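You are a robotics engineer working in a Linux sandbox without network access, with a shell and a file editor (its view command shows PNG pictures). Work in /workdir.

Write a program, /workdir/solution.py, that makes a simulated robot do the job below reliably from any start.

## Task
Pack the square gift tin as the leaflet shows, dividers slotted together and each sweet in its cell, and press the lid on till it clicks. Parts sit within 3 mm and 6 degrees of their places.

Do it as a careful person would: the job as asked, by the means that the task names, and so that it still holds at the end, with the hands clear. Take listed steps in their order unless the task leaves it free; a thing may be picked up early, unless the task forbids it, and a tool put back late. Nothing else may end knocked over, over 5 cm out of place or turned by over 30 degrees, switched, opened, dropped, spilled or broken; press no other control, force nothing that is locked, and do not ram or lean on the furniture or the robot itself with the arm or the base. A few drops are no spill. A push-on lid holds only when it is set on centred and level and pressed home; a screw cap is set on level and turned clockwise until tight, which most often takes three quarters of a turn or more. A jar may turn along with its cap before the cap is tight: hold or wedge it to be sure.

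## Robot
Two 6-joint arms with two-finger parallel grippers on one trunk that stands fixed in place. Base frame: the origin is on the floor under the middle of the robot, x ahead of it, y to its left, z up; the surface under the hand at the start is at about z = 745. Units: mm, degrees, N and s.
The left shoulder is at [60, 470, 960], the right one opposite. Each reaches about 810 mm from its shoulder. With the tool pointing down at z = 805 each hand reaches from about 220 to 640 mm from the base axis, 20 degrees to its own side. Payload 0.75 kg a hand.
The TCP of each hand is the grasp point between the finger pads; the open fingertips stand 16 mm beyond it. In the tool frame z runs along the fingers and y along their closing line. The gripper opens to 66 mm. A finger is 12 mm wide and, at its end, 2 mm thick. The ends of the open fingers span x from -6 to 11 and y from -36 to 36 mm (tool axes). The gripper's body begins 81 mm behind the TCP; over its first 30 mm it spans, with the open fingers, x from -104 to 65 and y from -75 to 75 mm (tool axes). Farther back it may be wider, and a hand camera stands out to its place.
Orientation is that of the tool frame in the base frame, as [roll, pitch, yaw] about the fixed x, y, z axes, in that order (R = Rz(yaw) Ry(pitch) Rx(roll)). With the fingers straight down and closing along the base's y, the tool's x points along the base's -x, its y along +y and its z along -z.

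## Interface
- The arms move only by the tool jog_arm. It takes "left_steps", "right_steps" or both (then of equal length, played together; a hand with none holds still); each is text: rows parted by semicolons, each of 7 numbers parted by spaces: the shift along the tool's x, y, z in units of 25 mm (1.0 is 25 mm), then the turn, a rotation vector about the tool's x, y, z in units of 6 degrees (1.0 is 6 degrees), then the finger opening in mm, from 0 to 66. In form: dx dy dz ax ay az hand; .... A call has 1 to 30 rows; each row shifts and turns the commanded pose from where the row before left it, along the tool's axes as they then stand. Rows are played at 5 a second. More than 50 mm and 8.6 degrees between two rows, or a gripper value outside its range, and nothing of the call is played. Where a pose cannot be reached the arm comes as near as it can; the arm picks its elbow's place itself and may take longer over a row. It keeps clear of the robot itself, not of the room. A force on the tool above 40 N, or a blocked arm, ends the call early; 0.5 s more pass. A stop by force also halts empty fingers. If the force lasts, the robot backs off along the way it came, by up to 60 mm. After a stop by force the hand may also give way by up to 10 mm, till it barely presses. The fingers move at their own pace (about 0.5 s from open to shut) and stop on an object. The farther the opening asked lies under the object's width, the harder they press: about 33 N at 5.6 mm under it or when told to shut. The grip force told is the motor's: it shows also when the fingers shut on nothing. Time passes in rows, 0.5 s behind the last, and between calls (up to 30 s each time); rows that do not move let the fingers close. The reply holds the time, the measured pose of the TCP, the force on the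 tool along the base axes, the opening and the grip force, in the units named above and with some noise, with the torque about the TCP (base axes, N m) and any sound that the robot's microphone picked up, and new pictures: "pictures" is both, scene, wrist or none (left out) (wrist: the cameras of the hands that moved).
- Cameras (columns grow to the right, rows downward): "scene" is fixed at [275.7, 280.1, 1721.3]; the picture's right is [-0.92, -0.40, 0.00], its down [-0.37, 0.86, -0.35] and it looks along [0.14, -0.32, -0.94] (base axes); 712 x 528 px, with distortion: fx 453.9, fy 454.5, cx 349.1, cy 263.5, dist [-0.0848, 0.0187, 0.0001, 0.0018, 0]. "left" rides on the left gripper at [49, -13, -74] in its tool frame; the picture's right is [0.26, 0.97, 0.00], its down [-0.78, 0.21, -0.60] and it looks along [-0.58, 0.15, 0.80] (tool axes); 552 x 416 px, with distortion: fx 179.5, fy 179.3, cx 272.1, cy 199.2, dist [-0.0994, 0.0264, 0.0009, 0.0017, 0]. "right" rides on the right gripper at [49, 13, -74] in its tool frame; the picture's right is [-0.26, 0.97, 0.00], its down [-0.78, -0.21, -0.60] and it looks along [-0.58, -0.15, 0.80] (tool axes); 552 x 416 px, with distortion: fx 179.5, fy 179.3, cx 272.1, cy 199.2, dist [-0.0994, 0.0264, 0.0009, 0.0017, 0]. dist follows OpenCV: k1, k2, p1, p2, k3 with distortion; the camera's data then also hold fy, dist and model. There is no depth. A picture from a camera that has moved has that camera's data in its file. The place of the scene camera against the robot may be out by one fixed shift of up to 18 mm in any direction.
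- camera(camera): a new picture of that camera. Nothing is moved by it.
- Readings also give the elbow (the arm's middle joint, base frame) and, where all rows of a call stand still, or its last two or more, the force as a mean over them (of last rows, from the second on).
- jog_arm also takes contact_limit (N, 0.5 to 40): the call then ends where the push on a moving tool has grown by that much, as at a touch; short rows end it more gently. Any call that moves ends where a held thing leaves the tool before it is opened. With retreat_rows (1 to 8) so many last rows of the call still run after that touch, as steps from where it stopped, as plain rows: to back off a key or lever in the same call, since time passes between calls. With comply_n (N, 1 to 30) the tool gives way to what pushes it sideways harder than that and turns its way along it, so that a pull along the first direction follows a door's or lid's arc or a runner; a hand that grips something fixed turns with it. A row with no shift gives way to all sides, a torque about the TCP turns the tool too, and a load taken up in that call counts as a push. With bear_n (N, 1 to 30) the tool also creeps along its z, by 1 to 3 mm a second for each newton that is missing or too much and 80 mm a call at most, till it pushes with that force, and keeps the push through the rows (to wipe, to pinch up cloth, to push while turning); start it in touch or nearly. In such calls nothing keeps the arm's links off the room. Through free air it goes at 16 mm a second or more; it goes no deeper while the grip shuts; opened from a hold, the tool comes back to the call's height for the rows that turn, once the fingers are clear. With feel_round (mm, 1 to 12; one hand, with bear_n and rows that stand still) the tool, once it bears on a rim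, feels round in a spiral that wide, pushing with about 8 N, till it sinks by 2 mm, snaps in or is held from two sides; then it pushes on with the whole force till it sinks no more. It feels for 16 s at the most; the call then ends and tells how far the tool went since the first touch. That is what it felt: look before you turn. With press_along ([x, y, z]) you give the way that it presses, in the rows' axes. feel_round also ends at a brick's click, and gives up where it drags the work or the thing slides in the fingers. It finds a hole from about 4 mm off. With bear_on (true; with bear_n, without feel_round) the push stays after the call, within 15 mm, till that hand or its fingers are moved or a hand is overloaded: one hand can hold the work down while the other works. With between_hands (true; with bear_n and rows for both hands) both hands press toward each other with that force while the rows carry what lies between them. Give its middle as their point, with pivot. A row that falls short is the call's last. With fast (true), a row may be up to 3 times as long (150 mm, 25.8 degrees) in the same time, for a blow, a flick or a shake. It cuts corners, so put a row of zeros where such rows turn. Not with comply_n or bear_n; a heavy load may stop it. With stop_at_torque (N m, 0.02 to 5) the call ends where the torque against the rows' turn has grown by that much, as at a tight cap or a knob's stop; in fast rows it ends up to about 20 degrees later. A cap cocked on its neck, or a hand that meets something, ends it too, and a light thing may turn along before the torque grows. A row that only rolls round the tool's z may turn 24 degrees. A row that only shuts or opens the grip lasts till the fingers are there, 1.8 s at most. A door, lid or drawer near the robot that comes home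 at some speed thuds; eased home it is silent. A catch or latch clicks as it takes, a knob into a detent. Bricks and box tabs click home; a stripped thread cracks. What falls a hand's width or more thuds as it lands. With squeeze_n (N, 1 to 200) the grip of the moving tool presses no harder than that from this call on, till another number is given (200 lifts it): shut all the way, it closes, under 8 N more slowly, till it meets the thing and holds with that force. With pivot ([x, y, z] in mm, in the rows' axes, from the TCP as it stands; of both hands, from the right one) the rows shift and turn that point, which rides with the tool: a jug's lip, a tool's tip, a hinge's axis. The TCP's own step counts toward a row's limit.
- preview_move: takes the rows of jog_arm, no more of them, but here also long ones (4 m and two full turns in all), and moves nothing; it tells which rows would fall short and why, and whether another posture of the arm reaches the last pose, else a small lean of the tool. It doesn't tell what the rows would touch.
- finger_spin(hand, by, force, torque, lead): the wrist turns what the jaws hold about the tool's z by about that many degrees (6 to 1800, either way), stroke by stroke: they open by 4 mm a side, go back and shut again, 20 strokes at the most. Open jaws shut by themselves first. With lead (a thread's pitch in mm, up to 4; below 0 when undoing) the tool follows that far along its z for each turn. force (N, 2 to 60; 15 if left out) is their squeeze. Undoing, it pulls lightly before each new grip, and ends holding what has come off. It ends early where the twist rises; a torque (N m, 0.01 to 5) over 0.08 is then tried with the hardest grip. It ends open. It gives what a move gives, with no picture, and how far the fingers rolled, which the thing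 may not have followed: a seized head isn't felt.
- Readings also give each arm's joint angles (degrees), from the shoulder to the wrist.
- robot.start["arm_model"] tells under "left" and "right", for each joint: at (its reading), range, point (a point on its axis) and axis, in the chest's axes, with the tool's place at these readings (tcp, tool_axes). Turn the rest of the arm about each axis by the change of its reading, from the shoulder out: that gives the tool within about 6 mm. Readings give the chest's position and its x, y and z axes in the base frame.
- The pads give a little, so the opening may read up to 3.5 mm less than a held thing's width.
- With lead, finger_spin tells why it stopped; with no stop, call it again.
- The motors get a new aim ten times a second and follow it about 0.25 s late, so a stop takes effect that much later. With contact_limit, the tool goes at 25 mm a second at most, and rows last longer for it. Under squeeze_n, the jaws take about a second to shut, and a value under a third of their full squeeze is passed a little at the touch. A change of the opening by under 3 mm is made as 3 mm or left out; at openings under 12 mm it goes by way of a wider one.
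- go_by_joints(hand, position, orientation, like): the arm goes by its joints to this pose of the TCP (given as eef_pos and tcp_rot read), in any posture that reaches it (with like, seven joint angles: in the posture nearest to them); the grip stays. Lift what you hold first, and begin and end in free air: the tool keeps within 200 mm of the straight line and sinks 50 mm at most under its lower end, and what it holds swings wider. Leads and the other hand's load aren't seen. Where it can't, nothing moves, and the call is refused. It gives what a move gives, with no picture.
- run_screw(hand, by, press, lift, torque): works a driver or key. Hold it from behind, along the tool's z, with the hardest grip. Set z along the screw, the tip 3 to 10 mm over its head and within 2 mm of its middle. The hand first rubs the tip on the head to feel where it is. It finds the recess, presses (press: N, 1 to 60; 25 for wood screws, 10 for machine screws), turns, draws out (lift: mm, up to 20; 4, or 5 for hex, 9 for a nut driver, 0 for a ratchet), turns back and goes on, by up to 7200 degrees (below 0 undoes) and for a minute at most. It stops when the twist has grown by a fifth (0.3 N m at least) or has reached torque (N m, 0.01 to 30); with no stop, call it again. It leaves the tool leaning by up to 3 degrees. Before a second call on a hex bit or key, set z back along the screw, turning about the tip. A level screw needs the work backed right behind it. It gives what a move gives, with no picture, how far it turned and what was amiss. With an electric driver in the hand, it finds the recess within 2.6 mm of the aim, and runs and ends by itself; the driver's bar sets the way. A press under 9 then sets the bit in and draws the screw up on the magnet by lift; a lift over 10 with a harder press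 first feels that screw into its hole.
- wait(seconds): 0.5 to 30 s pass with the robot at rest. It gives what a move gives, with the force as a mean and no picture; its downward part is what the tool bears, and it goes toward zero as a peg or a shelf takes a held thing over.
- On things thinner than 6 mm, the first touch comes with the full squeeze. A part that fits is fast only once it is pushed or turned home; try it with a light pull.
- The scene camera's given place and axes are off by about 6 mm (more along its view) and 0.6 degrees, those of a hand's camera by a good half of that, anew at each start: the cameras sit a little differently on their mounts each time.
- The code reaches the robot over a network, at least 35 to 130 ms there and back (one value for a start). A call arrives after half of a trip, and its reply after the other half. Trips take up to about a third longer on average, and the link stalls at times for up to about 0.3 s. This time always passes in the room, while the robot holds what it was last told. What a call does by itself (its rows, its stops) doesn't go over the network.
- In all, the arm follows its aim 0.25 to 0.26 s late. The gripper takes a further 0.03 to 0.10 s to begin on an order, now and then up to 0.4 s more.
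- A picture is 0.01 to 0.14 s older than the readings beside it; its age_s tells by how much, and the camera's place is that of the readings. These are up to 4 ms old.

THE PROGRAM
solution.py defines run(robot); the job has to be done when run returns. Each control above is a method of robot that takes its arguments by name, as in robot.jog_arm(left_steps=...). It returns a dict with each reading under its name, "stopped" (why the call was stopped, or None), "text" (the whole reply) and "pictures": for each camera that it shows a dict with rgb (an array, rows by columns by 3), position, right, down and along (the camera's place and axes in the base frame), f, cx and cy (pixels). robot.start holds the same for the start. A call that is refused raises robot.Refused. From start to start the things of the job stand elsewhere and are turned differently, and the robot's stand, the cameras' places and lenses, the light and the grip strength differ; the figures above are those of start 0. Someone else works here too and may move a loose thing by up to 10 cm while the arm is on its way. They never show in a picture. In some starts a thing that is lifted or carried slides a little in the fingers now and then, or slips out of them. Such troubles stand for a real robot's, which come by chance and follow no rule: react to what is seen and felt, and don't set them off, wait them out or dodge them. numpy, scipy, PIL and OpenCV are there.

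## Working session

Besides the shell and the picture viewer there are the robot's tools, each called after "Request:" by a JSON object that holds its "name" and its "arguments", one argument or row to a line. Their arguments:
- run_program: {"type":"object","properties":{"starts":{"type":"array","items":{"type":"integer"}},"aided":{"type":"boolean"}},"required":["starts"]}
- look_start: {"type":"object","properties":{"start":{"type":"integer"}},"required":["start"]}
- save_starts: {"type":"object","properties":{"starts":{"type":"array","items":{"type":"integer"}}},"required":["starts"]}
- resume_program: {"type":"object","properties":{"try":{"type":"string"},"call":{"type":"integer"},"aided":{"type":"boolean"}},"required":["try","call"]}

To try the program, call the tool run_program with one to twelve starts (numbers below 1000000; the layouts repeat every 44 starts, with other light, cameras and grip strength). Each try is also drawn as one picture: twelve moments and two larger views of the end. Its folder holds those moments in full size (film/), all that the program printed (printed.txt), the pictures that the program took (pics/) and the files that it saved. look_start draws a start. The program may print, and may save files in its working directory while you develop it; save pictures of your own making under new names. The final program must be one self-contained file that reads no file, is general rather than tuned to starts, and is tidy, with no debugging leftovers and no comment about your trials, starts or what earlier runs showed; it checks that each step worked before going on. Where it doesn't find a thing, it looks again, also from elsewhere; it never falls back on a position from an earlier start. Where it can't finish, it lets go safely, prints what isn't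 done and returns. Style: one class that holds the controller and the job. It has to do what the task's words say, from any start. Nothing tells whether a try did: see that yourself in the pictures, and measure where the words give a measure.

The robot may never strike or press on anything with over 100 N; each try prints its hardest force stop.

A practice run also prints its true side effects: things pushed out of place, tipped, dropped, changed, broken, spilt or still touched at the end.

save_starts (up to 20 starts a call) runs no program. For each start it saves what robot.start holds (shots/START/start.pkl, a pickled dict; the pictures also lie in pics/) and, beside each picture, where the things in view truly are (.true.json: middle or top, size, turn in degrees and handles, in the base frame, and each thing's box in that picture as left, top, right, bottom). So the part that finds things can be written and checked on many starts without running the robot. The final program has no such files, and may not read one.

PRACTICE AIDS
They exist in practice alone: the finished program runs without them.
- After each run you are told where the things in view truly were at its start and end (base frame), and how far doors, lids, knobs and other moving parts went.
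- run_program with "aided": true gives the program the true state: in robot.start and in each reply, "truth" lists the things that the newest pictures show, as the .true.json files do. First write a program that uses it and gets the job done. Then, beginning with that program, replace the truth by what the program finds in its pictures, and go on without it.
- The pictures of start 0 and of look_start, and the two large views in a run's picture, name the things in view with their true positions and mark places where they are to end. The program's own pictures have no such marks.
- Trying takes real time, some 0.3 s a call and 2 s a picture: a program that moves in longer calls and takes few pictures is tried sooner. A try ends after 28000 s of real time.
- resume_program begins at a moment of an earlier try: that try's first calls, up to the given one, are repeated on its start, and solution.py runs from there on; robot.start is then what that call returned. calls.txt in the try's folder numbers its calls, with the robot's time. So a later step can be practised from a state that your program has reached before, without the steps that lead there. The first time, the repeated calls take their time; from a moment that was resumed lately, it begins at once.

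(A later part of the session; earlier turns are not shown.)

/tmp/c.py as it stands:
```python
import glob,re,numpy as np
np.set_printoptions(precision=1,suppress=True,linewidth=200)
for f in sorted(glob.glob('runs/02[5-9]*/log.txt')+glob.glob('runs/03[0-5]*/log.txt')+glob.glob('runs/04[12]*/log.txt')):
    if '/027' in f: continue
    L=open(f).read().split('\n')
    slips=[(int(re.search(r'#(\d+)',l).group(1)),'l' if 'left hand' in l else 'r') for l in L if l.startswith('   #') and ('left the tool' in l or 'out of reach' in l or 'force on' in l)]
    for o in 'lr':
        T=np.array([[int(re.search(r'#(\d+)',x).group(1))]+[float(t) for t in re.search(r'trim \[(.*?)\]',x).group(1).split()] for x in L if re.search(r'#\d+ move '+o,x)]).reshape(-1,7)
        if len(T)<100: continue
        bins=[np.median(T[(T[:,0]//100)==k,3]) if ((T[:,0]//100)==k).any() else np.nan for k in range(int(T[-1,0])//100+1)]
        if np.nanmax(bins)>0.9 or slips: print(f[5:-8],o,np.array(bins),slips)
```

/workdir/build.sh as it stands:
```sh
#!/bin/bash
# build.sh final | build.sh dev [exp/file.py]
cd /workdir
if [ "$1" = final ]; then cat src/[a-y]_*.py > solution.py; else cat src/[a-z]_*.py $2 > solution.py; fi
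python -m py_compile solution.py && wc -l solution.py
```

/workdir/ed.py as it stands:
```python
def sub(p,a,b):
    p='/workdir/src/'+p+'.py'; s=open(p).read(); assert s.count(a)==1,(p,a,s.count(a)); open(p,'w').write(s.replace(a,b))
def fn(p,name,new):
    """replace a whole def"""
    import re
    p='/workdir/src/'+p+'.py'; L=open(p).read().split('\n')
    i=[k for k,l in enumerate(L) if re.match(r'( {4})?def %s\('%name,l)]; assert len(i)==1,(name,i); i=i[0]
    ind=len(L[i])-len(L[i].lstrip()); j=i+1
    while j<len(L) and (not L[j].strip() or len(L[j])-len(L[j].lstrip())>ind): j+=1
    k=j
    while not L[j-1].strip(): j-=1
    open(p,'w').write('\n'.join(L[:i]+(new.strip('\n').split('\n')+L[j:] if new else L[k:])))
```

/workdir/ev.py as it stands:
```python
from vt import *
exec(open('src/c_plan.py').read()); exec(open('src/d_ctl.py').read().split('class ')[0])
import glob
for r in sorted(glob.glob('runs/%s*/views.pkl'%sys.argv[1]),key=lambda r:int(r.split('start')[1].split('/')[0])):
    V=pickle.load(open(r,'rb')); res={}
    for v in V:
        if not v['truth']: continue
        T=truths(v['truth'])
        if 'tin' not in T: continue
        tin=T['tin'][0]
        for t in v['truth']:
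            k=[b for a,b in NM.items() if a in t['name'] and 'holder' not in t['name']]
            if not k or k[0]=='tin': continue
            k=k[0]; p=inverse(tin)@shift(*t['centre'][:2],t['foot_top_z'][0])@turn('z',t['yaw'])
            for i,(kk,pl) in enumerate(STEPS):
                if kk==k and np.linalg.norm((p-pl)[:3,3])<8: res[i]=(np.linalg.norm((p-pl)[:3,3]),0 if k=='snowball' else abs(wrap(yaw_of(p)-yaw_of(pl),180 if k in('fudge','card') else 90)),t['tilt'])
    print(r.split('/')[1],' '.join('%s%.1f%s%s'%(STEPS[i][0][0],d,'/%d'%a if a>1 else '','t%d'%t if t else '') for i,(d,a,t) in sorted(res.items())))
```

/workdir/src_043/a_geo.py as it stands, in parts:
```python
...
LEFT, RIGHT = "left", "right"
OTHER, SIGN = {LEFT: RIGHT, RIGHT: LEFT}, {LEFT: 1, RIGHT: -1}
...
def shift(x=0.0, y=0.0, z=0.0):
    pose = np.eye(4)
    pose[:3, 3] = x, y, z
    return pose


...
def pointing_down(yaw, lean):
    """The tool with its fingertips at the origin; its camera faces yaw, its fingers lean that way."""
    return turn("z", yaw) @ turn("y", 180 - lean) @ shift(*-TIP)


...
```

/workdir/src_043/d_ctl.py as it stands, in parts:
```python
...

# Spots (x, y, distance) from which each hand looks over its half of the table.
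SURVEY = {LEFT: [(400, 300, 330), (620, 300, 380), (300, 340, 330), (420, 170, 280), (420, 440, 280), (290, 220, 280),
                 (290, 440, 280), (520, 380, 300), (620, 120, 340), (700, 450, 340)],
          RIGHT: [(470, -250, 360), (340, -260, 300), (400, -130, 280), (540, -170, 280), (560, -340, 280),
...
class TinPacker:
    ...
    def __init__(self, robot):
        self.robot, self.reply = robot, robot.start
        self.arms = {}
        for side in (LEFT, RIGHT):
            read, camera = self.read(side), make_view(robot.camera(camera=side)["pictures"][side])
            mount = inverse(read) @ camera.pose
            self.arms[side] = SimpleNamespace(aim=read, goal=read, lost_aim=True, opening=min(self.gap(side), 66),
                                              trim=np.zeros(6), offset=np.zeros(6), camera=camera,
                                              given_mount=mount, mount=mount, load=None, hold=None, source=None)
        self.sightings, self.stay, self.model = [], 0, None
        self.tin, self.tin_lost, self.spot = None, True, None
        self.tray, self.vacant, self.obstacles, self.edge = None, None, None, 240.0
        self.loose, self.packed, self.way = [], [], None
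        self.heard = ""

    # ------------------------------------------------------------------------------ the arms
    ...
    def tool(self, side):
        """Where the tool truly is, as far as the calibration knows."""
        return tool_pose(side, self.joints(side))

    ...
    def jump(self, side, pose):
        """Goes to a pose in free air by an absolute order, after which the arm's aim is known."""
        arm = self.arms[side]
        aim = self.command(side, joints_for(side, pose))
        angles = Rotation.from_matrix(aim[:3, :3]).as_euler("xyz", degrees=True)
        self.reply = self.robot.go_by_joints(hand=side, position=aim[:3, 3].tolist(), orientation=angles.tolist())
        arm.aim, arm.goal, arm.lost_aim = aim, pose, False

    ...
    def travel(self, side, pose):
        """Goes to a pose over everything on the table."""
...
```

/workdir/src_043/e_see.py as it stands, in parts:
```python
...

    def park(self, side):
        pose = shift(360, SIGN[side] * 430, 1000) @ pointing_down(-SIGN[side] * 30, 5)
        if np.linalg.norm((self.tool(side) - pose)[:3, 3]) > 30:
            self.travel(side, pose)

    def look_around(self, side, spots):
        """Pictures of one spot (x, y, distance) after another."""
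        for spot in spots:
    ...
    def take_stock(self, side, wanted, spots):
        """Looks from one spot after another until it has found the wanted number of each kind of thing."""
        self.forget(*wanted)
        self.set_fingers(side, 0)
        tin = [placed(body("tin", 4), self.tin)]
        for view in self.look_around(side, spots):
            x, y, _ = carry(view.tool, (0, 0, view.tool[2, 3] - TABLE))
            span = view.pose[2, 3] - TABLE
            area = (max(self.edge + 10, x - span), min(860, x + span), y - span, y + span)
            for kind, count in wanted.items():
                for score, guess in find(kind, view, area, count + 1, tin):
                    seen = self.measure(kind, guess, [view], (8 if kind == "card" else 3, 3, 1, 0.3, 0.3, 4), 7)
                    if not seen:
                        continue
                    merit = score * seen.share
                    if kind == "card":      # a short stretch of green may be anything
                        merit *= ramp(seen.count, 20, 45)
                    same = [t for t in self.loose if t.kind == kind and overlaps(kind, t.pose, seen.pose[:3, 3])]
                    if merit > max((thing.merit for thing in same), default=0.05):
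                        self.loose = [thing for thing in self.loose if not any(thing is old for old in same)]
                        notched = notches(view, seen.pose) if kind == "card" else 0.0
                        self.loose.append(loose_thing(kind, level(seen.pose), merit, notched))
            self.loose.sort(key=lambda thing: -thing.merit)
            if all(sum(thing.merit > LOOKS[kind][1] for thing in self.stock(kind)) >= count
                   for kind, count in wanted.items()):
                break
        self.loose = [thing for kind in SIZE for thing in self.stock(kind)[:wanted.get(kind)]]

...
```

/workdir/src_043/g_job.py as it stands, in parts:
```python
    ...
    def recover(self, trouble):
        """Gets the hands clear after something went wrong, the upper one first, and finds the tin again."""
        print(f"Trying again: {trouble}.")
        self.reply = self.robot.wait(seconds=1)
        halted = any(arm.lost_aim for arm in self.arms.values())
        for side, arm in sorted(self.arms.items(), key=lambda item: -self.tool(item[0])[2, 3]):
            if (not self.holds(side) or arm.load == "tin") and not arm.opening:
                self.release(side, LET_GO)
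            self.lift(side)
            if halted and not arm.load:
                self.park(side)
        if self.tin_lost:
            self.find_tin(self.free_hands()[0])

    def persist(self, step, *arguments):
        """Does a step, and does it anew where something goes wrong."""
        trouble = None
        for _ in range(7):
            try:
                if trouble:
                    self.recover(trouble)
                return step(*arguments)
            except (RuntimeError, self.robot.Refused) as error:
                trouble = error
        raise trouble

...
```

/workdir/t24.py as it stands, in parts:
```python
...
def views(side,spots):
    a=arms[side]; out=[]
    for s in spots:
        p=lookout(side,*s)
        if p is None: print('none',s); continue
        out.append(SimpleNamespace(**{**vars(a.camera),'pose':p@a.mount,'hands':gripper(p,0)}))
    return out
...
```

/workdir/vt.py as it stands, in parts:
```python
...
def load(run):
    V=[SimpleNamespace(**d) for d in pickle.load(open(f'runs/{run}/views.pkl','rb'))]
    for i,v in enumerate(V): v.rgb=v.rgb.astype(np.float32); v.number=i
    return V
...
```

```bash
cd /workdir && cat > /tmp/e.py <<'E'
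from ed import *
sub('d_ctl','''SURVEY = {LEFT: [(400, 300, 330), (620, 300, 380), (300, 340, 330), (420, 170, 280), (420, 440, 280), (290, 220, 280),
                 (290, 440, 280), (520, 380, 300), (620, 120, 340), (700, 450, 340)],''',
'''SURVEY = {LEFT: [(400, 300, 330), (620, 300, 380), (300, 340, 330), (245, 340, 300), (350, 340, 330), (420, 170, 280),
                 (420, 440, 280), (290, 220, 280), (290, 440, 280), (520, 380, 300), (620, 120, 340), (700, 450, 340)],''')
sub('d_ctl','''# Spots (x, y, distance) from which each hand looks over its half of the table.''',
'''# Spots (x, y, distance) from which each hand looks over its half of the table; a divider shows only from aside.''')
sub('d_ctl','''        self.heard = ""
''','''        self.heard, self.retries = "", 0
''')
sub('e_see','''    def park(self, side):
        pose = shift(360, SIGN[side] * 430, 1000) @ pointing_down(-SIGN[side] * 30, 5)
        if np.linalg.norm((self.tool(side) - pose)[:3, 3]) > 30:
            self.travel(side, pose)
''','''    def park(self, side):
        """Takes a hand out of the way and renews its aim, which drifts over many relative moves."""
        pose = shift(360, SIGN[side] * 430, 1000) @ pointing_down(-SIGN[side] * 30, 5)
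        if np.linalg.norm((self.tool(side) - pose)[:3, 3]) > 30:
            self.travel(side, pose)
            self.jump(side, pose)
''')
sub('e_see','''        """Looks from one spot after another until it has found the wanted number of each kind of thing."""''',
'''        """Looks from one spot after another, at each retry from others, until it has the wanted number of each kind."""''')
sub('e_see','''        for view in self.look_around(side, spots):
            x, y, _ = carry''','''        for view in self.look_around(side, np.subtract(spots, (12 * self.retries, 0, 0))):
            x, y, _ = carry''')
sub('g_job','''        halted = any(arm.lost_aim for arm in self.arms.values())
''','')
sub('g_job','''            if halted and not arm.load:''','''            if not arm.load:''')
sub('g_job','''        for _ in range(7):
            try:''','''        for retries in range(7):
            self.retries = retries
            try:''')
E
PYTHONPATH=.:$PYTHONPATH python /tmp/e.py && diff -r src src_043; ./build.sh dev && awk 'length>120' src/[a-g]*.py
```

```text
diff -r src/d_ctl.py src_043/d_ctl.py
15,17c15,17
< # Spots (x, y, distance) from which each hand looks over its half of the table; a divider shows only from aside.
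< SURVEY = {LEFT: [(400, 300, 330), (620, 300, 380), (300, 340, 330), (245, 340, 300), (350, 340, 330), (420, 170, 280),
<                  (420, 440, 280), (290, 220, 280), (290, 440, 280), (520, 380, 300), (620, 120, 340), (700, 450, 340)],
---
> # Spots (x, y, distance) from which each hand looks over its half of the table.
> SURVEY = {LEFT: [(400, 300, 330), (620, 300, 380), (300, 340, 330), (420, 170, 280), (420, 440, 280), (290, 220, 280),
>                  (290, 440, 280), (520, 380, 300), (620, 120, 340), (700, 450, 340)],
43c43
<         self.heard, self.retries = "", 0
---
>         self.heard = ""
diff -r src/e_see.py src_043/e_see.py
5d4
<         """Takes a hand out of the way and renews its aim, which drifts over many relative moves."""
9d7
<             self.jump(side, pose)
142c140
<         """Looks from one spot after another, at each retry from others, until it has the wanted number of each kind."""
---
>         """Looks from one spot after another until it has found the wanted number of each kind of thing."""
146c144
<         for view in self.look_around(side, np.subtract(spots, (12 * self.retries, 0, 0))):
---
>         for view in self.look_around(side, spots):
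diff -r src/g_job.py src_043/g_job.py
10a11
>         halted = any(arm.lost_aim for arm in self.arms.values())
15c16
<             if not arm.load:
---
>             if halted and not arm.load:
23,24c24
<         for retries in range(7):
<             self.retries = retries
---
>         for _ in range(7):
1821 solution.py
```

Request:
{"name": "run_program", "arguments": {
  "starts": [233,224,156,139,75,208,235,236,237,238,239,240],
  "aided": true
}}

```text
start 233: the program ran to its end; ended at 1656 s after 900 calls; force stops 0; side effects: none; picture: runs/045_start233/film.png
truly, at the start (base frame, mm): square gift tin middle [405.0, 129.0, 772.0], turned -32.0 degrees; card divider middle [287.0, 413.0, 767.0], turned -96.0 degrees; card divider middle [327.0, 409.0, 767.0], turned -96.0 degrees; card divider middle [366.0, 405.0, 767.0], turned -96.0 degrees; card divider middle [406.0, 400.0, 767.0], turned -96.0 degrees; pecan fudge square middle [380.0, -76.0, 762.0], turned -120.0 degrees; pecan fudge square middle [404.0, -185.0, 762.0], turned -113.0 degrees; pecan fudge square middle [498.0, -125.0, 762.0], turned -106.0 degrees; pecan fudge square middle [452.0, -236.0, 762.0], turned -120.0 degrees; snowball cookie middle [357.0, -131.0, 765.0], turned -113.0 degrees; snowball cookie middle [428.0, -126.0, 765.0], turned -106.0 degrees; snowball cookie middle [475.0, -180.0, 765.0], turned -120.0 degrees; snowball cookie middle [522.0, -234.0, 765.0], turned -113.0 degrees; blondie square middle [334.0, -186.0, 758.0], turned -106.0 degrees; blondie square middle [546.0, -175.0, 758.0], turned -120.0 degrees; square tin lid middle [564.0, 390.0, 767.0], turned -83.0 degrees
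truly, at the end (base frame, mm): square gift tin middle [334.0, 99.0, 772.0], turned 0.0 degrees; square tin lid middle [334.0, 99.0, 808.0], turned -90.0 degrees; divider holder middle [346.0, 407.0, 753.0], turned -96.0 degrees; green gumdrop middle [362.0, 656.0, 770.0], turned -90.0 degrees; lollipop middle [482.0, 662.0, 781.0], turned -90.0 degrees; red gumdrop middle [422.0, 656.0, 770.0], turned -90.0 degrees; lollipop middle [547.0, 662.0, 781.0], turned -90.0 degrees; yellow gumdrop middle [392.0, 704.0, 770.0], turned -90.0 degrees; candy board middle [462.0, 680.0, 754.0], turned -90.0 degrees; oblong serving dish middle [445.0, -168.0, 750.0], turned -113.0 degrees; peppermint stick middle [514.0, 705.0, 768.0], turned -90.0 degrees; green tree cookie middle [402.0, 800.0, 788.0], turned -90.0 degrees
#344 Trying again: the right arm's move ended early (stopped in row 8 (right hand): the held thing left the tool; the commanded pose is now the measured one).
#545 Trying again: the right arm's move ended early (stopped in row 6 (right hand): the held thing left the tool; the commanded pose is now the measured one).
The tin is packed and its lid has clicked.
calls 900 sim 1656 real 1568

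start 224: the program ran to its end; ended at 1443 s after 803 calls; force stops 0; side effects: none; picture: runs/045_start224/film.png
truly, at the start (base frame, mm): square gift tin middle [474.0, 56.0, 772.0], turned 1.0 degrees; card divider middle [402.0, 268.0, 767.0], turned -80.0 degrees; card divider middle [441.0, 275.0, 767.0], turned -80.0 degrees; card divider middle [481.0, 282.0, 767.0], turned -80.0 degrees; card divider middle [520.0, 289.0, 767.0], turned -80.0 degrees; pecan fudge square middle [449.0, -123.0, 762.0], turned -112.0 degrees; pecan fudge square middle [487.0, -228.0, 762.0], turned -105.0 degrees; pecan fudge square middle [572.0, -156.0, 762.0], turned -98.0 degrees; pecan fudge square middle [541.0, -272.0, 762.0], turned -112.0 degrees; snowball cookie middle [433.0, -181.0, 765.0], turned -105.0 degrees; snowball cookie middle [503.0, -167.0, 765.0], turned -98.0 degrees; snowball cookie middle [557.0, -214.0, 765.0], turned -112.0 degrees; snowball cookie middle [610.0, -262.0, 765.0], turned -105.0 degrees; blondie square middle [418.0, -239.0, 758.0], turned -98.0 degrees; blondie square middle [627.0, -200.0, 758.0], turned -112.0 degrees; square tin lid middle [661.0, 310.0, 767.0], turned -93.0 degrees
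truly, at the end (base frame, mm): square gift tin middle [414.0, 51.0, 772.0], turned 1.0 degrees; square tin lid middle [414.0, 51.0, 808.0], turned -89.0 degrees; green gumdrop middle [462.0, 556.0, 770.0], turned -90.0 degrees; divider holder middle [460.0, 279.0, 753.0], turned -81.0 degrees; red gumdrop middle [522.0, 556.0, 770.0], turned -90.0 degrees; yellow gumdrop middle [492.0, 604.0, 770.0], turned -90.0 degrees; lollipop middle [582.0, 562.0, 781.0], turned -90.0 degrees; candy board middle [562.0, 580.0, 754.0], turned -90.0 degrees; lollipop middle [647.0, 562.0, 781.0], turned -90.0 degrees; oblong serving dish middle [526.0, -206.0, 750.0], turned -105.0 degrees; green tree cookie middle [502.0, 700.0, 788.0], turned -90.0 degrees; peppermint stick middle [614.0, 605.0, 768.0], turned -90.0 degrees; green tree cookie middle [552.0, 700.0, 788.0], turned -90.0 degrees; white tree cookie middle [602.0, 700.0, 796.0], turned -90.0 degrees; short slotted holder middle [577.0, 700.0, 753.0], turned -90.0 degrees
The tin is packed and its lid has clicked.
calls 803 sim 1443 real 1479

start 156: the program ran to its end; ended at 1416 s after 743 calls; force stops 0; side effects: none; picture: runs/045_start156/film.png
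truly, at the start (base frame, mm): square gift tin middle [474.0, 64.0, 772.0], turned 40.0 degrees; card divider middle [349.0, 305.0, 767.0], turned -90.0 degrees; card divider middle [389.0, 304.0, 767.0], turned -90.0 degrees; card divider middle [429.0, 304.0, 767.0], turned -90.0 degrees; card divider middle [469.0, 304.0, 767.0], turned -90.0 degrees; pecan fudge square middle [425.0, -203.0, 762.0], turned -95.0 degrees; pecan fudge square middle [493.0, -292.0, 762.0], turned -88.0 degrees; pecan fudge square middle [552.0, -198.0, 762.0], turned -81.0 degrees; pecan fudge square middle [558.0, -318.0, 762.0], turned -95.0 degrees; snowball cookie middle [427.0, -263.0, 765.0], turned -88.0 degrees; snowball cookie middle [490.0, -228.0, 765.0], turned -81.0 degrees; snowball cookie middle [555.0, -258.0, 765.0], turned -95.0 degrees; snowball cookie middle [620.0, -287.0, 765.0], turned -88.0 degrees; blondie square middle [430.0, -323.0, 758.0], turned -81.0 degrees; blondie square middle [618.0, -223.0, 758.0], turned -95.0 degrees; square tin lid middle [632.0, 328.0, 767.0], turned 81.0 degrees
truly, at the end (base frame, mm): square gift tin middle [378.0, 16.0, 772.0], turned 2.0 degrees; square tin lid middle [378.0, 16.0, 808.0], turned 2.0 degrees; green gumdrop middle [412.0, 556.0, 770.0], turned -90.0 degrees; divider holder middle [406.0, 304.0, 753.0], turned -91.0 degrees; red gumdrop middle [472.0, 556.0, 770.0], turned -90.0 degrees; lollipop middle [532.0, 562.0, 781.0], turned -90.0 degrees; yellow gumdrop middle [442.0, 604.0, 770.0], turned -90.0 degrees; candy board middle [512.0, 580.0, 754.0], turned -90.0 degrees; lollipop middle [597.0, 562.0, 781.0], turned -90.0 degrees; oblong serving dish middle [523.0, -259.0, 750.0], turned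 -88.0 degrees; peppermint stick middle [564.0, 605.0, 768.0], turned -90.0 degrees; green tree cookie middle [452.0, 700.0, 788.0], turned -90.0 degrees; green tree cookie middle [502.0, 700.0, 788.0], turned -90.0 degrees; white tree cookie middle [552.0, 700.0, 796.0], turned -90.0 degrees; short slotted holder middle [527.0, 700.0, 753.0], turned -90.0 degrees; white tree cookie middle [602.0, 700.0, 796.0], turned -90.0 degrees
The tin is packed and its lid has clicked.
calls 743 sim 1416 real 1380

start 139: the program ran to its end; ended at 1358 s after 713 calls; force stops 0; side effects: none; picture: runs/045_start139/film.png
truly, at the start (base frame, mm): square gift tin middle [522.0, 40.0, 772.0], turned -80.0 degrees; card divider middle [312.0, 281.0, 767.0], turned -101.0 degrees; card divider middle [351.0, 273.0, 767.0], turned -101.0 degrees; card divider middle [390.0, 266.0, 767.0], turned -101.0 degrees; card divider middle [429.0, 258.0, 767.0], turned -101.0 degrees; pecan fudge square middle [397.0, -217.0, 762.0], turned -94.0 degrees; pecan fudge square middle [465.0, -306.0, 762.0], turned -87.0 degrees; pecan fudge square middle [525.0, -212.0, 762.0], turned -80.0 degrees; pecan fudge square middle [530.0, -332.0, 762.0], turned -94.0 degrees; snowball cookie middle [400.0, -277.0, 765.0], turned -87.0 degrees; snowball cookie middle [462.0, -242.0, 765.0], turned -80.0 degrees; snowball cookie middle [528.0, -272.0, 765.0], turned -94.0 degrees; snowball cookie middle [593.0, -301.0, 765.0], turned -87.0 degrees; blondie square middle [402.0, -337.0, 758.0], turned -80.0 degrees; blondie square middle [590.0, -237.0, 758.0], turned -94.0 degrees; square tin lid middle [595.0, 323.0, 767.0], turned -80.0 degrees
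truly, at the end (base frame, mm): square gift tin middle [337.0, 3.0, 772.0], turned -84.0 degrees; square tin lid middle [337.0, 3.0, 808.0], turned -84.0 degrees; green gumdrop middle [362.0, 556.0, 770.0], turned -90.0 degrees; lollipop middle [482.0, 562.0, 781.0], turned -90.0 degrees; red gumdrop middle [422.0, 556.0, 770.0], turned -90.0 degrees; yellow gumdrop middle [392.0, 604.0, 770.0], turned -90.0 degrees; divider holder middle [368.0, 271.0, 753.0], turned -101.0 degrees; lollipop middle [547.0, 562.0, 781.0], turned -90.0 degrees; candy board middle [462.0, 580.0, 754.0], turned -90.0 degrees; oblong serving dish middle [496.0, -273.0, 750.0], turned -87.0 degrees; peppermint stick middle [514.0, 605.0, 768.0], turned -90.0 degrees; green tree cookie middle [402.0, 700.0, 788.0], turned -90.0 degrees; green tree cookie middle [452.0, 700.0, 788.0], turned -90.0 degrees; white tree cookie middle [502.0, 700.0, 796.0], turned -90.0 degrees; short slotted holder middle [477.0, 700.0, 753.0], turned -90.0 degrees; white tree cookie middle [552.0, 700.0, 796.0], turned -90.0 degrees
#72 Trying again: the tin is not where it was.
The tin is packed and its lid has clicked.
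calls 713 sim 1358 real 1338

start 75: the program ran to its end; ended at 1479 s after 782 calls; force stops 0; side effects: none; picture: runs/045_start75/film.png
truly, at the start (base frame, mm): square gift tin middle [435.0, 15.0, 772.0], turned 100.0 degrees; card divider middle [304.0, 270.0, 767.0], turned -108.0 degrees; card divider middle [342.0, 258.0, 767.0], turned -108.0 degrees; card divider middle [380.0, 246.0, 767.0], turned -108.0 degrees; card divider middle [418.0, 234.0, 767.0], turned -108.0 degrees; pecan fudge square middle [366.0, -200.0, 762.0], turned -92.0 degrees; pecan fudge square middle [438.0, -286.0, 762.0], turned -85.0 degrees; pecan fudge square middle [493.0, -189.0, 762.0], turned -78.0 degrees; pecan fudge square middle [504.0, -308.0, 762.0], turned -92.0 degrees; snowball cookie middle [371.0, -260.0, 765.0], turned -85.0 degrees; snowball cookie middle [432.0, -222.0, 765.0], turned -78.0 degrees; snowball cookie middle [499.0, -248.0, 765.0], turned -92.0 degrees; snowball cookie middle [565.0, -274.0, 765.0], turned -85.0 degrees; blondie square middle [377.0, -320.0, 758.0], turned -78.0 degrees; blondie square middle [560.0, -211.0, 758.0], turned -92.0 degrees; square tin lid middle [571.0, 259.0, 767.0], turned -91.0 degrees
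truly, at the end (base frame, mm): square gift tin middle [334.0, 6.0, 772.0], turned 93.0 degrees; square tin lid middle [334.0, 6.0, 808.0], turned -87.0 degrees; green gumdrop middle [362.0, 556.0, 770.0], turned -90.0 degrees; lollipop middle [482.0, 562.0, 781.0], turned -90.0 degrees; red gumdrop middle [422.0, 556.0, 770.0], turned -90.0 degrees; yellow gumdrop middle [392.0, 604.0, 770.0], turned -90.0 degrees; lollipop middle [547.0, 562.0, 781.0], turned -90.0 degrees; divider holder middle [359.0, 253.0, 753.0], turned -108.0 degrees; candy board middle [462.0, 580.0, 754.0], turned -90.0 degrees; peppermint stick middle [514.0, 605.0, 768.0], turned -90.0 degrees; oblong serving dish middle [467.0, -251.0, 750.0], turned -85.0 degrees; green tree cookie middle [402.0, 700.0, 788.0], turned -90.0 degrees; green tree cookie middle [452.0, 700.0, 788.0], turned -90.0 degrees; white tree cookie middle [502.0, 700.0, 796.0], turned -90.0 degrees; short slotted holder middle [477.0, 700.0, 753.0], turned -90.0 degrees; white tree cookie middle [552.0, 700.0, 796.0], turned -90.0 degrees
The tin is packed and its lid has clicked.
calls 782 sim 1479 real 1482

start 208: the program ran to its end; ended at 1317 s after 716 calls; force stops 0; side effects: none; picture: runs/045_start208/film.png
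truly, at the start (base frame, mm): square gift tin middle [545.0, -46.0, 772.0], turned 175.0 degrees; card divider middle [280.0, 141.0, 767.0], turned -94.0 degrees; card divider middle [320.0, 138.0, 767.0], turned -94.0 degrees; card divider middle [360.0, 135.0, 767.0], turned -94.0 degrees; card divider middle [400.0, 132.0, 767.0], turned -94.0 degrees; pecan fudge square middle [351.0, -253.0, 762.0], turned -102.0 degrees; pecan fudge square middle [406.0, -350.0, 762.0], turned -95.0 degrees; pecan fudge square middle [478.0, -264.0, 762.0], turned -88.0 degrees; pecan fudge square middle [467.0, -384.0, 762.0], turned -102.0 degrees; snowball cookie middle [345.0, -313.0, 765.0], turned -95.0 degrees; snowball cookie middle [412.0, -287.0, 765.0], turned -88.0 degrees; snowball cookie middle [473.0, -324.0, 765.0], turned -102.0 degrees; snowball cookie middle [534.0, -362.0, 765.0], turned -95.0 degrees; blondie square middle [340.0, -372.0, 758.0], turned -88.0 degrees; blondie square middle [539.0, -298.0, 758.0], turned -102.0 degrees; square tin lid middle [543.0, 292.0, 767.0], turned 93.0 degrees
truly, at the end (base frame, mm): square gift tin middle [316.0, -55.0, 772.0], turned 179.0 degrees; square tin lid middle [316.0, -55.0, 808.0], turned 89.0 degrees; green gumdrop middle [362.0, 506.0, 770.0], turned -90.0 degrees; lollipop middle [482.0, 512.0, 781.0], turned -90.0 degrees; red gumdrop middle [422.0, 506.0, 770.0], turned -90.0 degrees; yellow gumdrop middle [392.0, 554.0, 770.0], turned -90.0 degrees; lollipop middle [547.0, 512.0, 781.0], turned -90.0 degrees; oblong serving dish middle [441.0, -321.0, 750.0], turned -95.0 degrees; candy board middle [462.0, 530.0, 754.0], turned -90.0 degrees; peppermint stick middle [514.0, 555.0, 768.0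], turned -90.0 degrees; green tree cookie middle [402.0, 650.0, 788.0], turned -90.0 degrees; green tree cookie middle [452.0, 650.0, 788.0], turned -90.0 degrees; white tree cookie middle [502.0, 650.0, 796.0], turned -90.0 degrees; short slotted holder middle [477.0, 650.0, 753.0], turned -90.0 degrees; white tree cookie middle [552.0, 650.0, 796.0], turned -90.0 degrees; divider holder middle [339.0, 137.0, 753.0], turned -95.0 degrees
The tin is packed and its lid has clicked.
calls 716 sim 1317 real 1327

start 235: the program ran to its end; ended at 1289 s after 713 calls; force stops 0; side effects: none; picture: runs/045_start235/film.png
truly, at the start (base frame, mm): 
truly, at the end (base frame, mm): square gift tin middle [334.0, -7.0, 772.0], turned -179.0 degrees; square tin lid middle [334.0, -7.0, 808.0], turned 91.0 degrees; green gumdrop middle [362.0, 556.0, 770.0], turned -90.0 degrees; lollipop middle [482.0, 562.0, 781.0], turned -90.0 degrees; red gumdrop middle [422.0, 556.0, 770.0], turned -90.0 degrees; yellow gumdrop middle [392.0, 604.0, 770.0], turned -90.0 degrees; divider holder middle [345.0, 272.0, 753.0], turned -97.0 degrees; lollipop middle [547.0, 562.0, 781.0], turned -90.0 degrees; candy board middle [462.0, 580.0, 754.0], turned -90.0 degrees; oblong serving dish middle [422.0, -230.0, 750.0], turned -92.0 degrees; peppermint stick middle [514.0, 605.0, 768.0], turned -90.0 degrees; green tree cookie middle [402.0, 700.0, 788.0], turned -90.0 degrees; green tree cookie middle [452.0, 700.0, 788.0], turned -90.0 degrees; white tree cookie middle [502.0, 700.0, 796.0], turned -90.0 degrees; short slotted holder middle [477.0, 700.0, 753.0], turned -90.0 degrees; white tree cookie middle [552.0, 700.0, 796.0], turned -90.0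 degrees
#393 Trying again: the fudge is not where it was.
The tin is packed and its lid has clicked.
calls 713 sim 1289 real 1312

start 236: the program ran to its end; ended at 1368 s after 757 calls; force stops 0; side effects: none; picture: runs/045_start236/film.png
truly, at the start (base frame, mm): square gift tin middle [422.0, -1.0, 772.0], turned -98.0 degrees; card divider middle [280.0, 244.0, 767.0], turned -76.0 degrees; card divider middle [319.0, 254.0, 767.0], turned -76.0 degrees; card divider middle [358.0, 264.0, 767.0], turned -76.0 degrees; card divider middle [397.0, 274.0, 767.0], turned -76.0 degrees; pecan fudge square middle [313.0, -236.0, 762.0], turned -87.0 degrees; pecan fudge square middle [391.0, -316.0, 762.0], turned -80.0 degrees; pecan fudge square middle [439.0, -214.0, 762.0], turned -73.0 degrees; pecan fudge square middle [459.0, -332.0, 762.0], turned -87.0 degrees; snowball cookie middle [323.0, -295.0, 765.0], turned -80.0 degrees; snowball cookie middle [380.0, -253.0, 765.0], turned -73.0 degrees; snowball cookie middle [449.0, -273.0, 765.0], turned -87.0 degrees; snowball cookie middle [517.0, -294.0, 765.0], turned -80.0 degrees; blondie square middle [333.0, -354.0, 758.0], turned -73.0 degrees; blondie square middle [507.0, -231.0, 758.0], turned -87.0 degrees; square tin lid middle [597.0, 381.0, 767.0], turned 98.0 degrees
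truly, at the end (base frame, mm): square gift tin middle [333.0, -1.0, 772.0], turned -91.0 degrees; square tin lid middle [333.0, -1.0, 808.0], turned 89.0 degrees; lollipop middle [432.0, 562.0, 781.0], turned -90.0 degrees; red gumdrop middle [372.0, 556.0, 770.0], turned -90.0 degrees; green gumdrop middle [312.0, 556.0, 770.0], turned -90.0 degrees; lollipop middle [497.0, 562.0, 781.0], turned -90.0 degrees; yellow gumdrop middle [342.0, 604.0, 770.0], turned -90.0 degrees; candy board middle [412.0, 580.0, 754.0], turned -90.0 degrees; oblong serving dish middle [417.0, -279.0, 750.0], turned -80.0 degrees; divider holder middle [338.0, 259.0, 753.0], turned -76.0 degrees; peppermint stick middle [464.0, 605.0, 768.0], turned -90.0 degrees; green tree cookie middle [352.0, 700.0, 788.0], turned -90.0 degrees; green tree cookie middle [402.0, 700.0, 788.0], turned -90.0 degrees; white tree cookie middle [452.0, 700.0, 796.0], turned -90.0 degrees; white tree cookie middle [502.0, 700.0, 796.0], turned -90.0 degrees; short slotted holder middle [427.0, 700.0, 753.0], turned -90.0 degrees
The tin is packed and its lid has clicked.
calls 757 sim 1368 real 1380

start 237: the program ran to its end; ended at 1438 s after 787 calls; force stops 0; side effects: none; picture: runs/045_start237/film.png
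truly, at the start (base frame, mm): square gift tin middle [439.0, 81.0, 772.0], turned 30.0 degrees; card divider middle [302.0, 368.0, 767.0], turned -101.0 degrees; card divider middle [341.0, 360.0, 767.0], turned -101.0 degrees; card divider middle [380.0, 352.0, 767.0], turned -101.0 degrees; card divider middle [419.0, 344.0, 767.0], turned -101.0 degrees; pecan fudge square middle [377.0, -125.0, 762.0], turned -117.0 degrees; pecan fudge square middle [405.0, -234.0, 762.0], turned -110.0 degrees; pecan fudge square middle [497.0, -170.0, 762.0], turned -103.0 degrees; pecan fudge square middle [455.0, -282.0, 762.0], turned -117.0 degrees; snowball cookie middle [356.0, -181.0, 765.0], turned -110.0 degrees; snowball cookie middle [427.0, -174.0, 765.0], turned -103.0 degrees; snowball cookie middle [476.0, -226.0, 765.0], turned -117.0 degrees; snowball cookie middle [525.0, -279.0, 765.0], turned -110.0 degrees; blondie square middle [335.0, -238.0, 758.0], turned -103.0 degrees; blondie square middle [547.0, -219.0, 758.0], turned -117.0 degrees; square tin lid middle [609.0, 346.0, 767.0], turned -101.0 degrees
truly, at the end (base frame, mm): square gift tin middle [339.0, 48.0, 772.0], turned 2.0 degrees; square tin lid middle [339.0, 48.0, 808.0], turned -178.0 degrees; divider holder middle [358.0, 357.0, 753.0], turned -101.0 degrees; green gumdrop middle [362.0, 606.0, 770.0], turned -90.0 degrees; lollipop middle [482.0, 612.0, 781.0], turned -90.0 degrees; red gumdrop middle [422.0, 606.0, 770.0], turned -90.0 degrees; yellow gumdrop middle [392.0, 654.0, 770.0], turned -90.0 degrees; lollipop middle [547.0, 612.0, 781.0], turned -90.0 degrees; candy board middle [462.0, 630.0, 754.0], turned -90.0 degrees; oblong serving dish middle [446.0, -215.0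, 750.0], turned -110.0 degrees; peppermint stick middle [514.0, 655.0, 768.0], turned -90.0 degrees; green tree cookie middle [402.0, 750.0, 788.0], turned -90.0 degrees; green tree cookie middle [452.0, 750.0, 788.0], turned -90.0 degrees; white tree cookie middle [502.0, 750.0, 796.0], turned -90.0 degrees; short slotted holder middle [477.0, 750.0, 753.0], turned -90.0 degrees; white tree cookie middle [552.0, 750.0, 796.0], turned -90.0 degrees
The tin is packed and its lid has clicked.
calls 787 sim 1438 real 1485

start 238: the program ran to its end; ended at 1402 s after 776 calls; force stops 0; side effects: none; picture: runs/045_start238/film.png
truly, at the start (base frame, mm): 
truly, at the end (base frame, mm): square gift tin middle [376.0, 19.0, 772.0], turned 1.0 degrees; square tin lid middle [376.0, 19.0, 808.0], turned -89.0 degrees; green gumdrop middle [412.0, 556.0, 770.0], turned -90.0 degrees; divider holder middle [394.0, 298.0, 753.0], turned -77.0 degrees; red gumdrop middle [472.0, 556.0, 770.0], turned -90.0 degrees; lollipop middle [532.0, 562.0, 781.0], turned -90.0 degrees; yellow gumdrop middle [442.0, 604.0, 770.0], turned -90.0 degrees; candy board middle [512.0, 580.0, 754.0], turned -90.0 degrees; lollipop middle [597.0, 562.0, 781.0], turned -90.0 degrees; oblong serving dish middle [536.0, -270.0, 750.0], turned -88.0 degrees; peppermint stick middle [564.0, 605.0, 768.0], turned -90.0 degrees; green tree cookie middle [452.0, 700.0, 788.0], turned -90.0 degrees; green tree cookie middle [502.0, 700.0, 788.0], turned -90.0 degrees; white tree cookie middle [552.0, 700.0, 796.0], turned -90.0 degrees; short slotted holder middle [527.0, 700.0, 753.0], turned -90.0 degrees; white tree cookie middle [602.0, 700.0, 796.0], turned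 -90.0 degrees
The tin is packed and its lid has clicked.
calls 776 sim 1402 real 1471

start 239: the program ran to its end; ended at 1475 s after 810 calls; force stops 0; side effects: none; picture: runs/045_start239/film.png
truly, at the start (base frame, mm): 
truly, at the end (base frame, mm): square gift tin middle [326.0, 62.0, 772.0], turned -90.0 degrees; square tin lid middle [326.0, 62.0, 808.0], turned -90.0 degrees; divider holder middle [359.0, 413.0, 753.0], turned -74.0 degrees; green gumdrop middle [362.0, 656.0, 770.0], turned -90.0 degrees; lollipop middle [482.0, 662.0, 781.0], turned -90.0 degrees; red gumdrop middle [422.0, 656.0, 770.0], turned -90.0 degrees; lollipop middle [547.0, 662.0, 781.0], turned -90.0 degrees; yellow gumdrop middle [392.0, 704.0, 770.0], turned -90.0 degrees; candy board middle [462.0, 680.0, 754.0], turned -90.0 degrees; oblong serving dish middle [444.0, -166.0, 750.0], turned -88.0 degrees; peppermint stick middle [514.0, 705.0, 768.0], turned -90.0 degrees; green tree cookie middle [402.0, 800.0, 788.0], turned -90.0 degrees; green tree cookie middle [452.0, 800.0, 788.0], turned -90.0 degrees
#419 Trying again: the fudge is not where it was.
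The tin is packed and its lid has clicked.
calls 810 sim 1474 real 1511

start 240: the program ran to its end; ended at 1257 s after 677 calls; force stops 0; side effects: none; picture: runs/045_start240/film.png
truly, at the start (base frame, mm): 
truly, at the end (base frame, mm): square gift tin middle [330.0, 5.0, 772.0], turned -178.0 degrees; square tin lid middle [330.0, 5.0, 808.0], turned 92.0 degrees; green gumdrop middle [362.0, 556.0, 770.0], turned -90.0 degrees; lollipop middle [482.0, 562.0, 781.0], turned -90.0 degrees; red gumdrop middle [422.0, 556.0, 770.0], turned -90.0 degrees; divider holder middle [361.0, 314.0, 753.0], turned -91.0 degrees; yellow gumdrop middle [392.0, 604.0, 770.0], turned -90.0 degrees; oblong serving dish middle [454.0, -289.0, 750.0], turned -88.0 degrees; lollipop middle [547.0, 562.0, 781.0], turned -90.0 degrees; candy board middle [462.0, 580.0, 754.0], turned -90.0 degrees; peppermint stick middle [514.0, 605.0, 768.0], turned -90.0 degrees; green tree cookie middle [402.0, 700.0, 788.0], turned -90.0 degrees; green tree cookie middle [452.0, 700.0, 788.0], turned -90.0 degrees; white tree cookie middle [502.0, 700.0, 796.0], turned -90.0 degrees; short slotted holder middle [477.0, 700.0, 753.0], turned -90.0 degrees; white tree cookie middle [552.0, 700.0, 796.0], turned -90.0 degrees
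The tin is packed and its lid has clicked.
calls 677 sim 1257 real 1326
```

```bash
cd /workdir && python ev.py 045 2>&1 | cut -c1-220 && sed -i "s#^for f in .*#for f in sorted(glob.glob('runs/045*/log.txt')):#; s#if np.nanmax(bins)>0.9 or slips:#if 1:#" /tmp/c.py && python /tmp/c.py; grep -h "go_by_joints" runs/045*/log.txt | cut -c1-200 | sed 's/#[0-9]*//; s/[0-9.]\+/N/g' | sort | uniq -c | head; for r in runs/045*; do grep -h "stock \[('card\|stock \[('lid" $r/log.txt | head -2 | grep -o "[01]\.[0-9]*)" | tr -d '\n'; echo " $r"; done
```

```text
045_start75 c1.0 c0.1 c0.1/2t179 c1.0/2t180 b1.0 b1.4/2 f1.4/3 f0.1/2 f0.1/1 f1.3 s0.9 s1.3 s0.9 s0.9 l1.8
045_start139 c1.1 c1.2 c1.4t180 c1.4t180 b0.0 b1.0 f2.6 f0.4 f0.6 f1.0 s0.4 s1.5 s0.7 s1.7 l2.1
045_start156 c1.0 c1.4 c0.1t180 c1.4t180 b0.0 b1.0 f1.0 f1.5/2 f0.1 f1.4 s1.0 s1.4 s1.5 s0.1 l1.1t1
045_start208 c0.5 c0.5 c0.5t180 c1.1t178 b0.0 b0.0 f1.0 f1.1 f1.0 f1.0/1 s0.0 s0.0 s1.5 s0.0 l1.5
045_start224 c0.5 c1.1 c0.5t180 c1.1t180 b1.0 b1.0 f1.1/1 f0.1 f1.1 f1.5 s1.0 s1.0 s1.4 s0.0 l1.8
045_start233 c1.0 c1.4 c0.0t179 c1.4t177 b0.0 b1.0/3 f1.0 f0.0 f1.0 f1.0 s1.0 s1.0 s1.4 s0.0 l1.5
045_start235 c0.5 c0.5 c0.5t179 c0.5t180 b1.0 b1.4 f1.0 f0.1 f0.1 f0.9 s1.4 s0.0 s1.0 s1.0 l2.1
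045_start236 c1.1 c1.1 c0.5t179 c0.5t180 b1.0 b1.0/3 f1.1 f0.1 f1.1 f1.4 s0.0 s1.0 s0.0 s1.0 l1.8
045_start237 c1.4 c1.0 c1.0t180 c1.4t176 b0.0 b1.0 f0.9 f1.0 f0.1 f1.4/4 s1.5 s0.1 s1.0 s1.0 l1.8
045_start238 c1.1 c1.1 c1.1t180 c0.5t176 b0.0 b0.0 f1.3 f0.1 f1.4/4 f0.9 s1.0 s1.0 s1.0 s1.0 l0.5t1
045_start239 c1.0 c0.0 c1.0t180 c1.0t180 b1.0 b0.0 f0.0/2 f0.0 f1.4 f0.0 s0.0 s0.0 s1.0 s1.4 l1.5
045_start240 c1.1 c1.1 c0.6t180 c0.4t180 b1.0 b1.0 f1.1 f0.8 f0.2 f0.2 s0.2 s0.2 s0.9 s1.1 l1.1t1
045_start139 l [ 0.   0.1  0.2  0.2 -0.   0.  -0.1 -0. ] []
045_start139 r [ 0.   0.1  0.1 -0.   0.1  0.2 -0.1  0. ] []
045_start156 l [ 0.1  0.   0.  -0.   0.  -0.   0.1  0.2] []
045_start156 r [-0.1  0.1  0.1 -0.1  0.   0.1  0.4  0.6] []
045_start208 l [-0.   0.  -0.  -0.2  0.1  0.2  0.1 -0.1] []
045_start208 r [-0.  -0.   0.  -0.1 -0.  -0.1 -0.2 -0.3] []
045_start224 l [ 0.1 -0.  -0.2 -0.2 -0.   0.1  0.   0.1  0.1] []
045_start224 r [ 0.  -0.1 -0.1 -0.1  0.  -0.1 -0.1 -0.2 -0.2] []
045_start233 l [ 0.   0.1 -0.  -0.   0.1  0.1  0.1 -0.   0.1] [(344, 'r'), (545, 'r')]
045_start233 r [ 0.1  0.2  0.2  0.  -0.2 -0.1 -0.1  0.   0. ] [(344, 'r'), (545, 'r')]
045_start235 l [ 0.   0.1 -0.1 -0.1 -0.1 -0.1 -0.1  0.1] []
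045_start235 r [ 0.   0.   0.   0.1 -0.1 -0.   0.   0.1] []
045_start236 l [ 0.1  0.   0.1  0.3 -0.1 -0.1 -0.2  0. ] []
045_start236 r [ 0.  -0.1  0.  -0.1 -0.  -0.   0.   0.1] []
045_start237 l [-0.   0.1  0.1  0.1  0.   0.1  0.1  0.1] []
045_start237 r [-0.1  0.   0.1  0.1 -0.1  0.1  0.3  0.3] []
045_start238 l [ 0.1 -0.  -0.4  0.   0.1  0.  -0.3  0.2] []
045_start238 r [ 0.   0.   0.1  0.1 -0.  -0.1 -0.1 -0. ] []
045_start239 l [ 0.1  0.   0.1  0.2  0.1 -0.1 -0.   0.  -0. ] []
045_start239 r [ 0.   0.1  0.1 -0.  -0.   0.1  0.2  0.5  0.6] []
045_start240 l [-0.  -0.   0.2  0.2 -0.2 -0.2 -0.1] []
045_start240 r [-0.1 -0.1 -0.1 -0.1 -0.   0.1 -0. ] []
045_start75 l [ 0.1  0.   0.   0.1  0.   0.  -0.1 -0.2] []
045_start75 r [ 0.1 -0.1 -0.  -0.  -0.   0.  -0.   0.1] []
0.83)0.86)0.66)0.66)0.5) runs/045_start139
0.84)0.86)0.85)0.76)0.75) runs/045_start156
0.61)0.7)0.57)0.47)0.36) runs/045_start208
0.78)0.88)0.85)0.64)0.49) runs/045_start224
0.6)0.67)0.64)0.61)0.51) runs/045_start233
0.7)0.87)0.75)0.75)0.58) runs/045_start235
0.89)0.81)0.66)0.59)0.42) runs/045_start236
0.89)0.96)0.77)0.72)0.62) runs/045_start237
0.96)0.73)0.63)0.61)0.39) runs/045_start238
0.74)0.76)0.75)0.71)0.62) runs/045_start239
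0.84)0.61)0.57)0.55)0.44) runs/045_start240
0.51)0.57)0.52)0.48)0.43) runs/045_start75
```

```bash
cd /workdir && grep "OFFSET fudge" runs/045_start139/log.txt | tail -8; python - <<'E'
import pickle
V=pickle.load(open('runs/045_start139/views.pkl','rb'))
for v in V[-14:-13]:
    for t in v['truth']:
        if 'fudge' in t['name'] or 'gift' in t['name']: print(t['name'],t.get('centre'),t.get('yaw'))
E
grep "fit tin" runs/045_start139/log.txt | tail -16 | head -3; ./build.sh final && cp solution.py final_046.py && rm -rf src_046 && cp -r src src_046 && awk 'length>120' solution.py; grep -n "pickle\|open(\|truth\|log(\|print(" solution.py | grep -v "np.log\|math.log"; python -m pyflakes solution.py 2>&1 | head; tail -8 solution.py
```

```text
  OFFSET fudge [ 60. -60.   4.] [ 0.82  0.38 -0.04  0.13 -0.07  0.36]
  OFFSET fudge [60. 60.  4.] [-0.27 -0.36  0.23  0.26 -0.16 -0.1 ]
  OFFSET fudge [-60. -60.   4.] [-1.77  0.38 -0.16 -0.12  0.17 -0.46]
  OFFSET fudge [-60.  60.   4.] [0.04 0.18 0.13 0.01 0.18 0.43]
  OFFSET fudge [ 60. -60.   4.] [ 0.8   0.32 -0.05  0.11 -0.05  0.32]
  OFFSET fudge [60. 60.  4.] [-0.24 -0.42  0.12  0.2  -0.12 -0.12]
  OFFSET fudge [-60. -60.   4.] [-1.72  0.34 -0.07 -0.19  0.14 -0.43]
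  OFFSET fudge [-60.  60.   4.] [0.03 0.22 0.2  0.22 0.15 0.24]
square gift tin [336.0, 3.0, 772.0] -84.0
pecan fudge square [283.0, -62.0, 762.0] -84.0
pecan fudge square [402.0, -52.0, 762.0] -85.0
pecan fudge square [389.0, 70.0, 762.0] 96.0
pecan fudge square [271.0, 57.0, 762.0] -85.0
    fit tin [191] at [338.2   2.2 745.2] 95.5 d [-0.   0.2  0.2 -0.  -0.2 -0.1] n 102 1.00
    fit tin [192, 193, 194, 195, 196, 197, 198, 199] at [338.4   2.6 745.2] 95.4 d [ 0.3 -0.2  0.2 -0.  -0.  -0.1] n 1150 0.93
    fit tin [192] at [338.2   2.3 745.2] 95.5 d [-0.3  0.2 -0.   0.3 -0.1  0.1] n 204 1.00
1743 solution.py
1532:        print(f"Trying again: {trouble}.")
1733:            print("The tin is packed and its lid has clicked.")
1735:            print(f"Not done: {', '.join(kind for kind, _ in self.to_do())} ({trouble}).")
1739:            print(f"The hands are not clear ({trouble}).")
python3.13: No module named pyflakes
        try:
            self.persist(self.withdraw)
        except Exception as trouble:
            print(f"The hands are not clear ({trouble}).")


def run(robot):
    TinPacker(robot).run()
```

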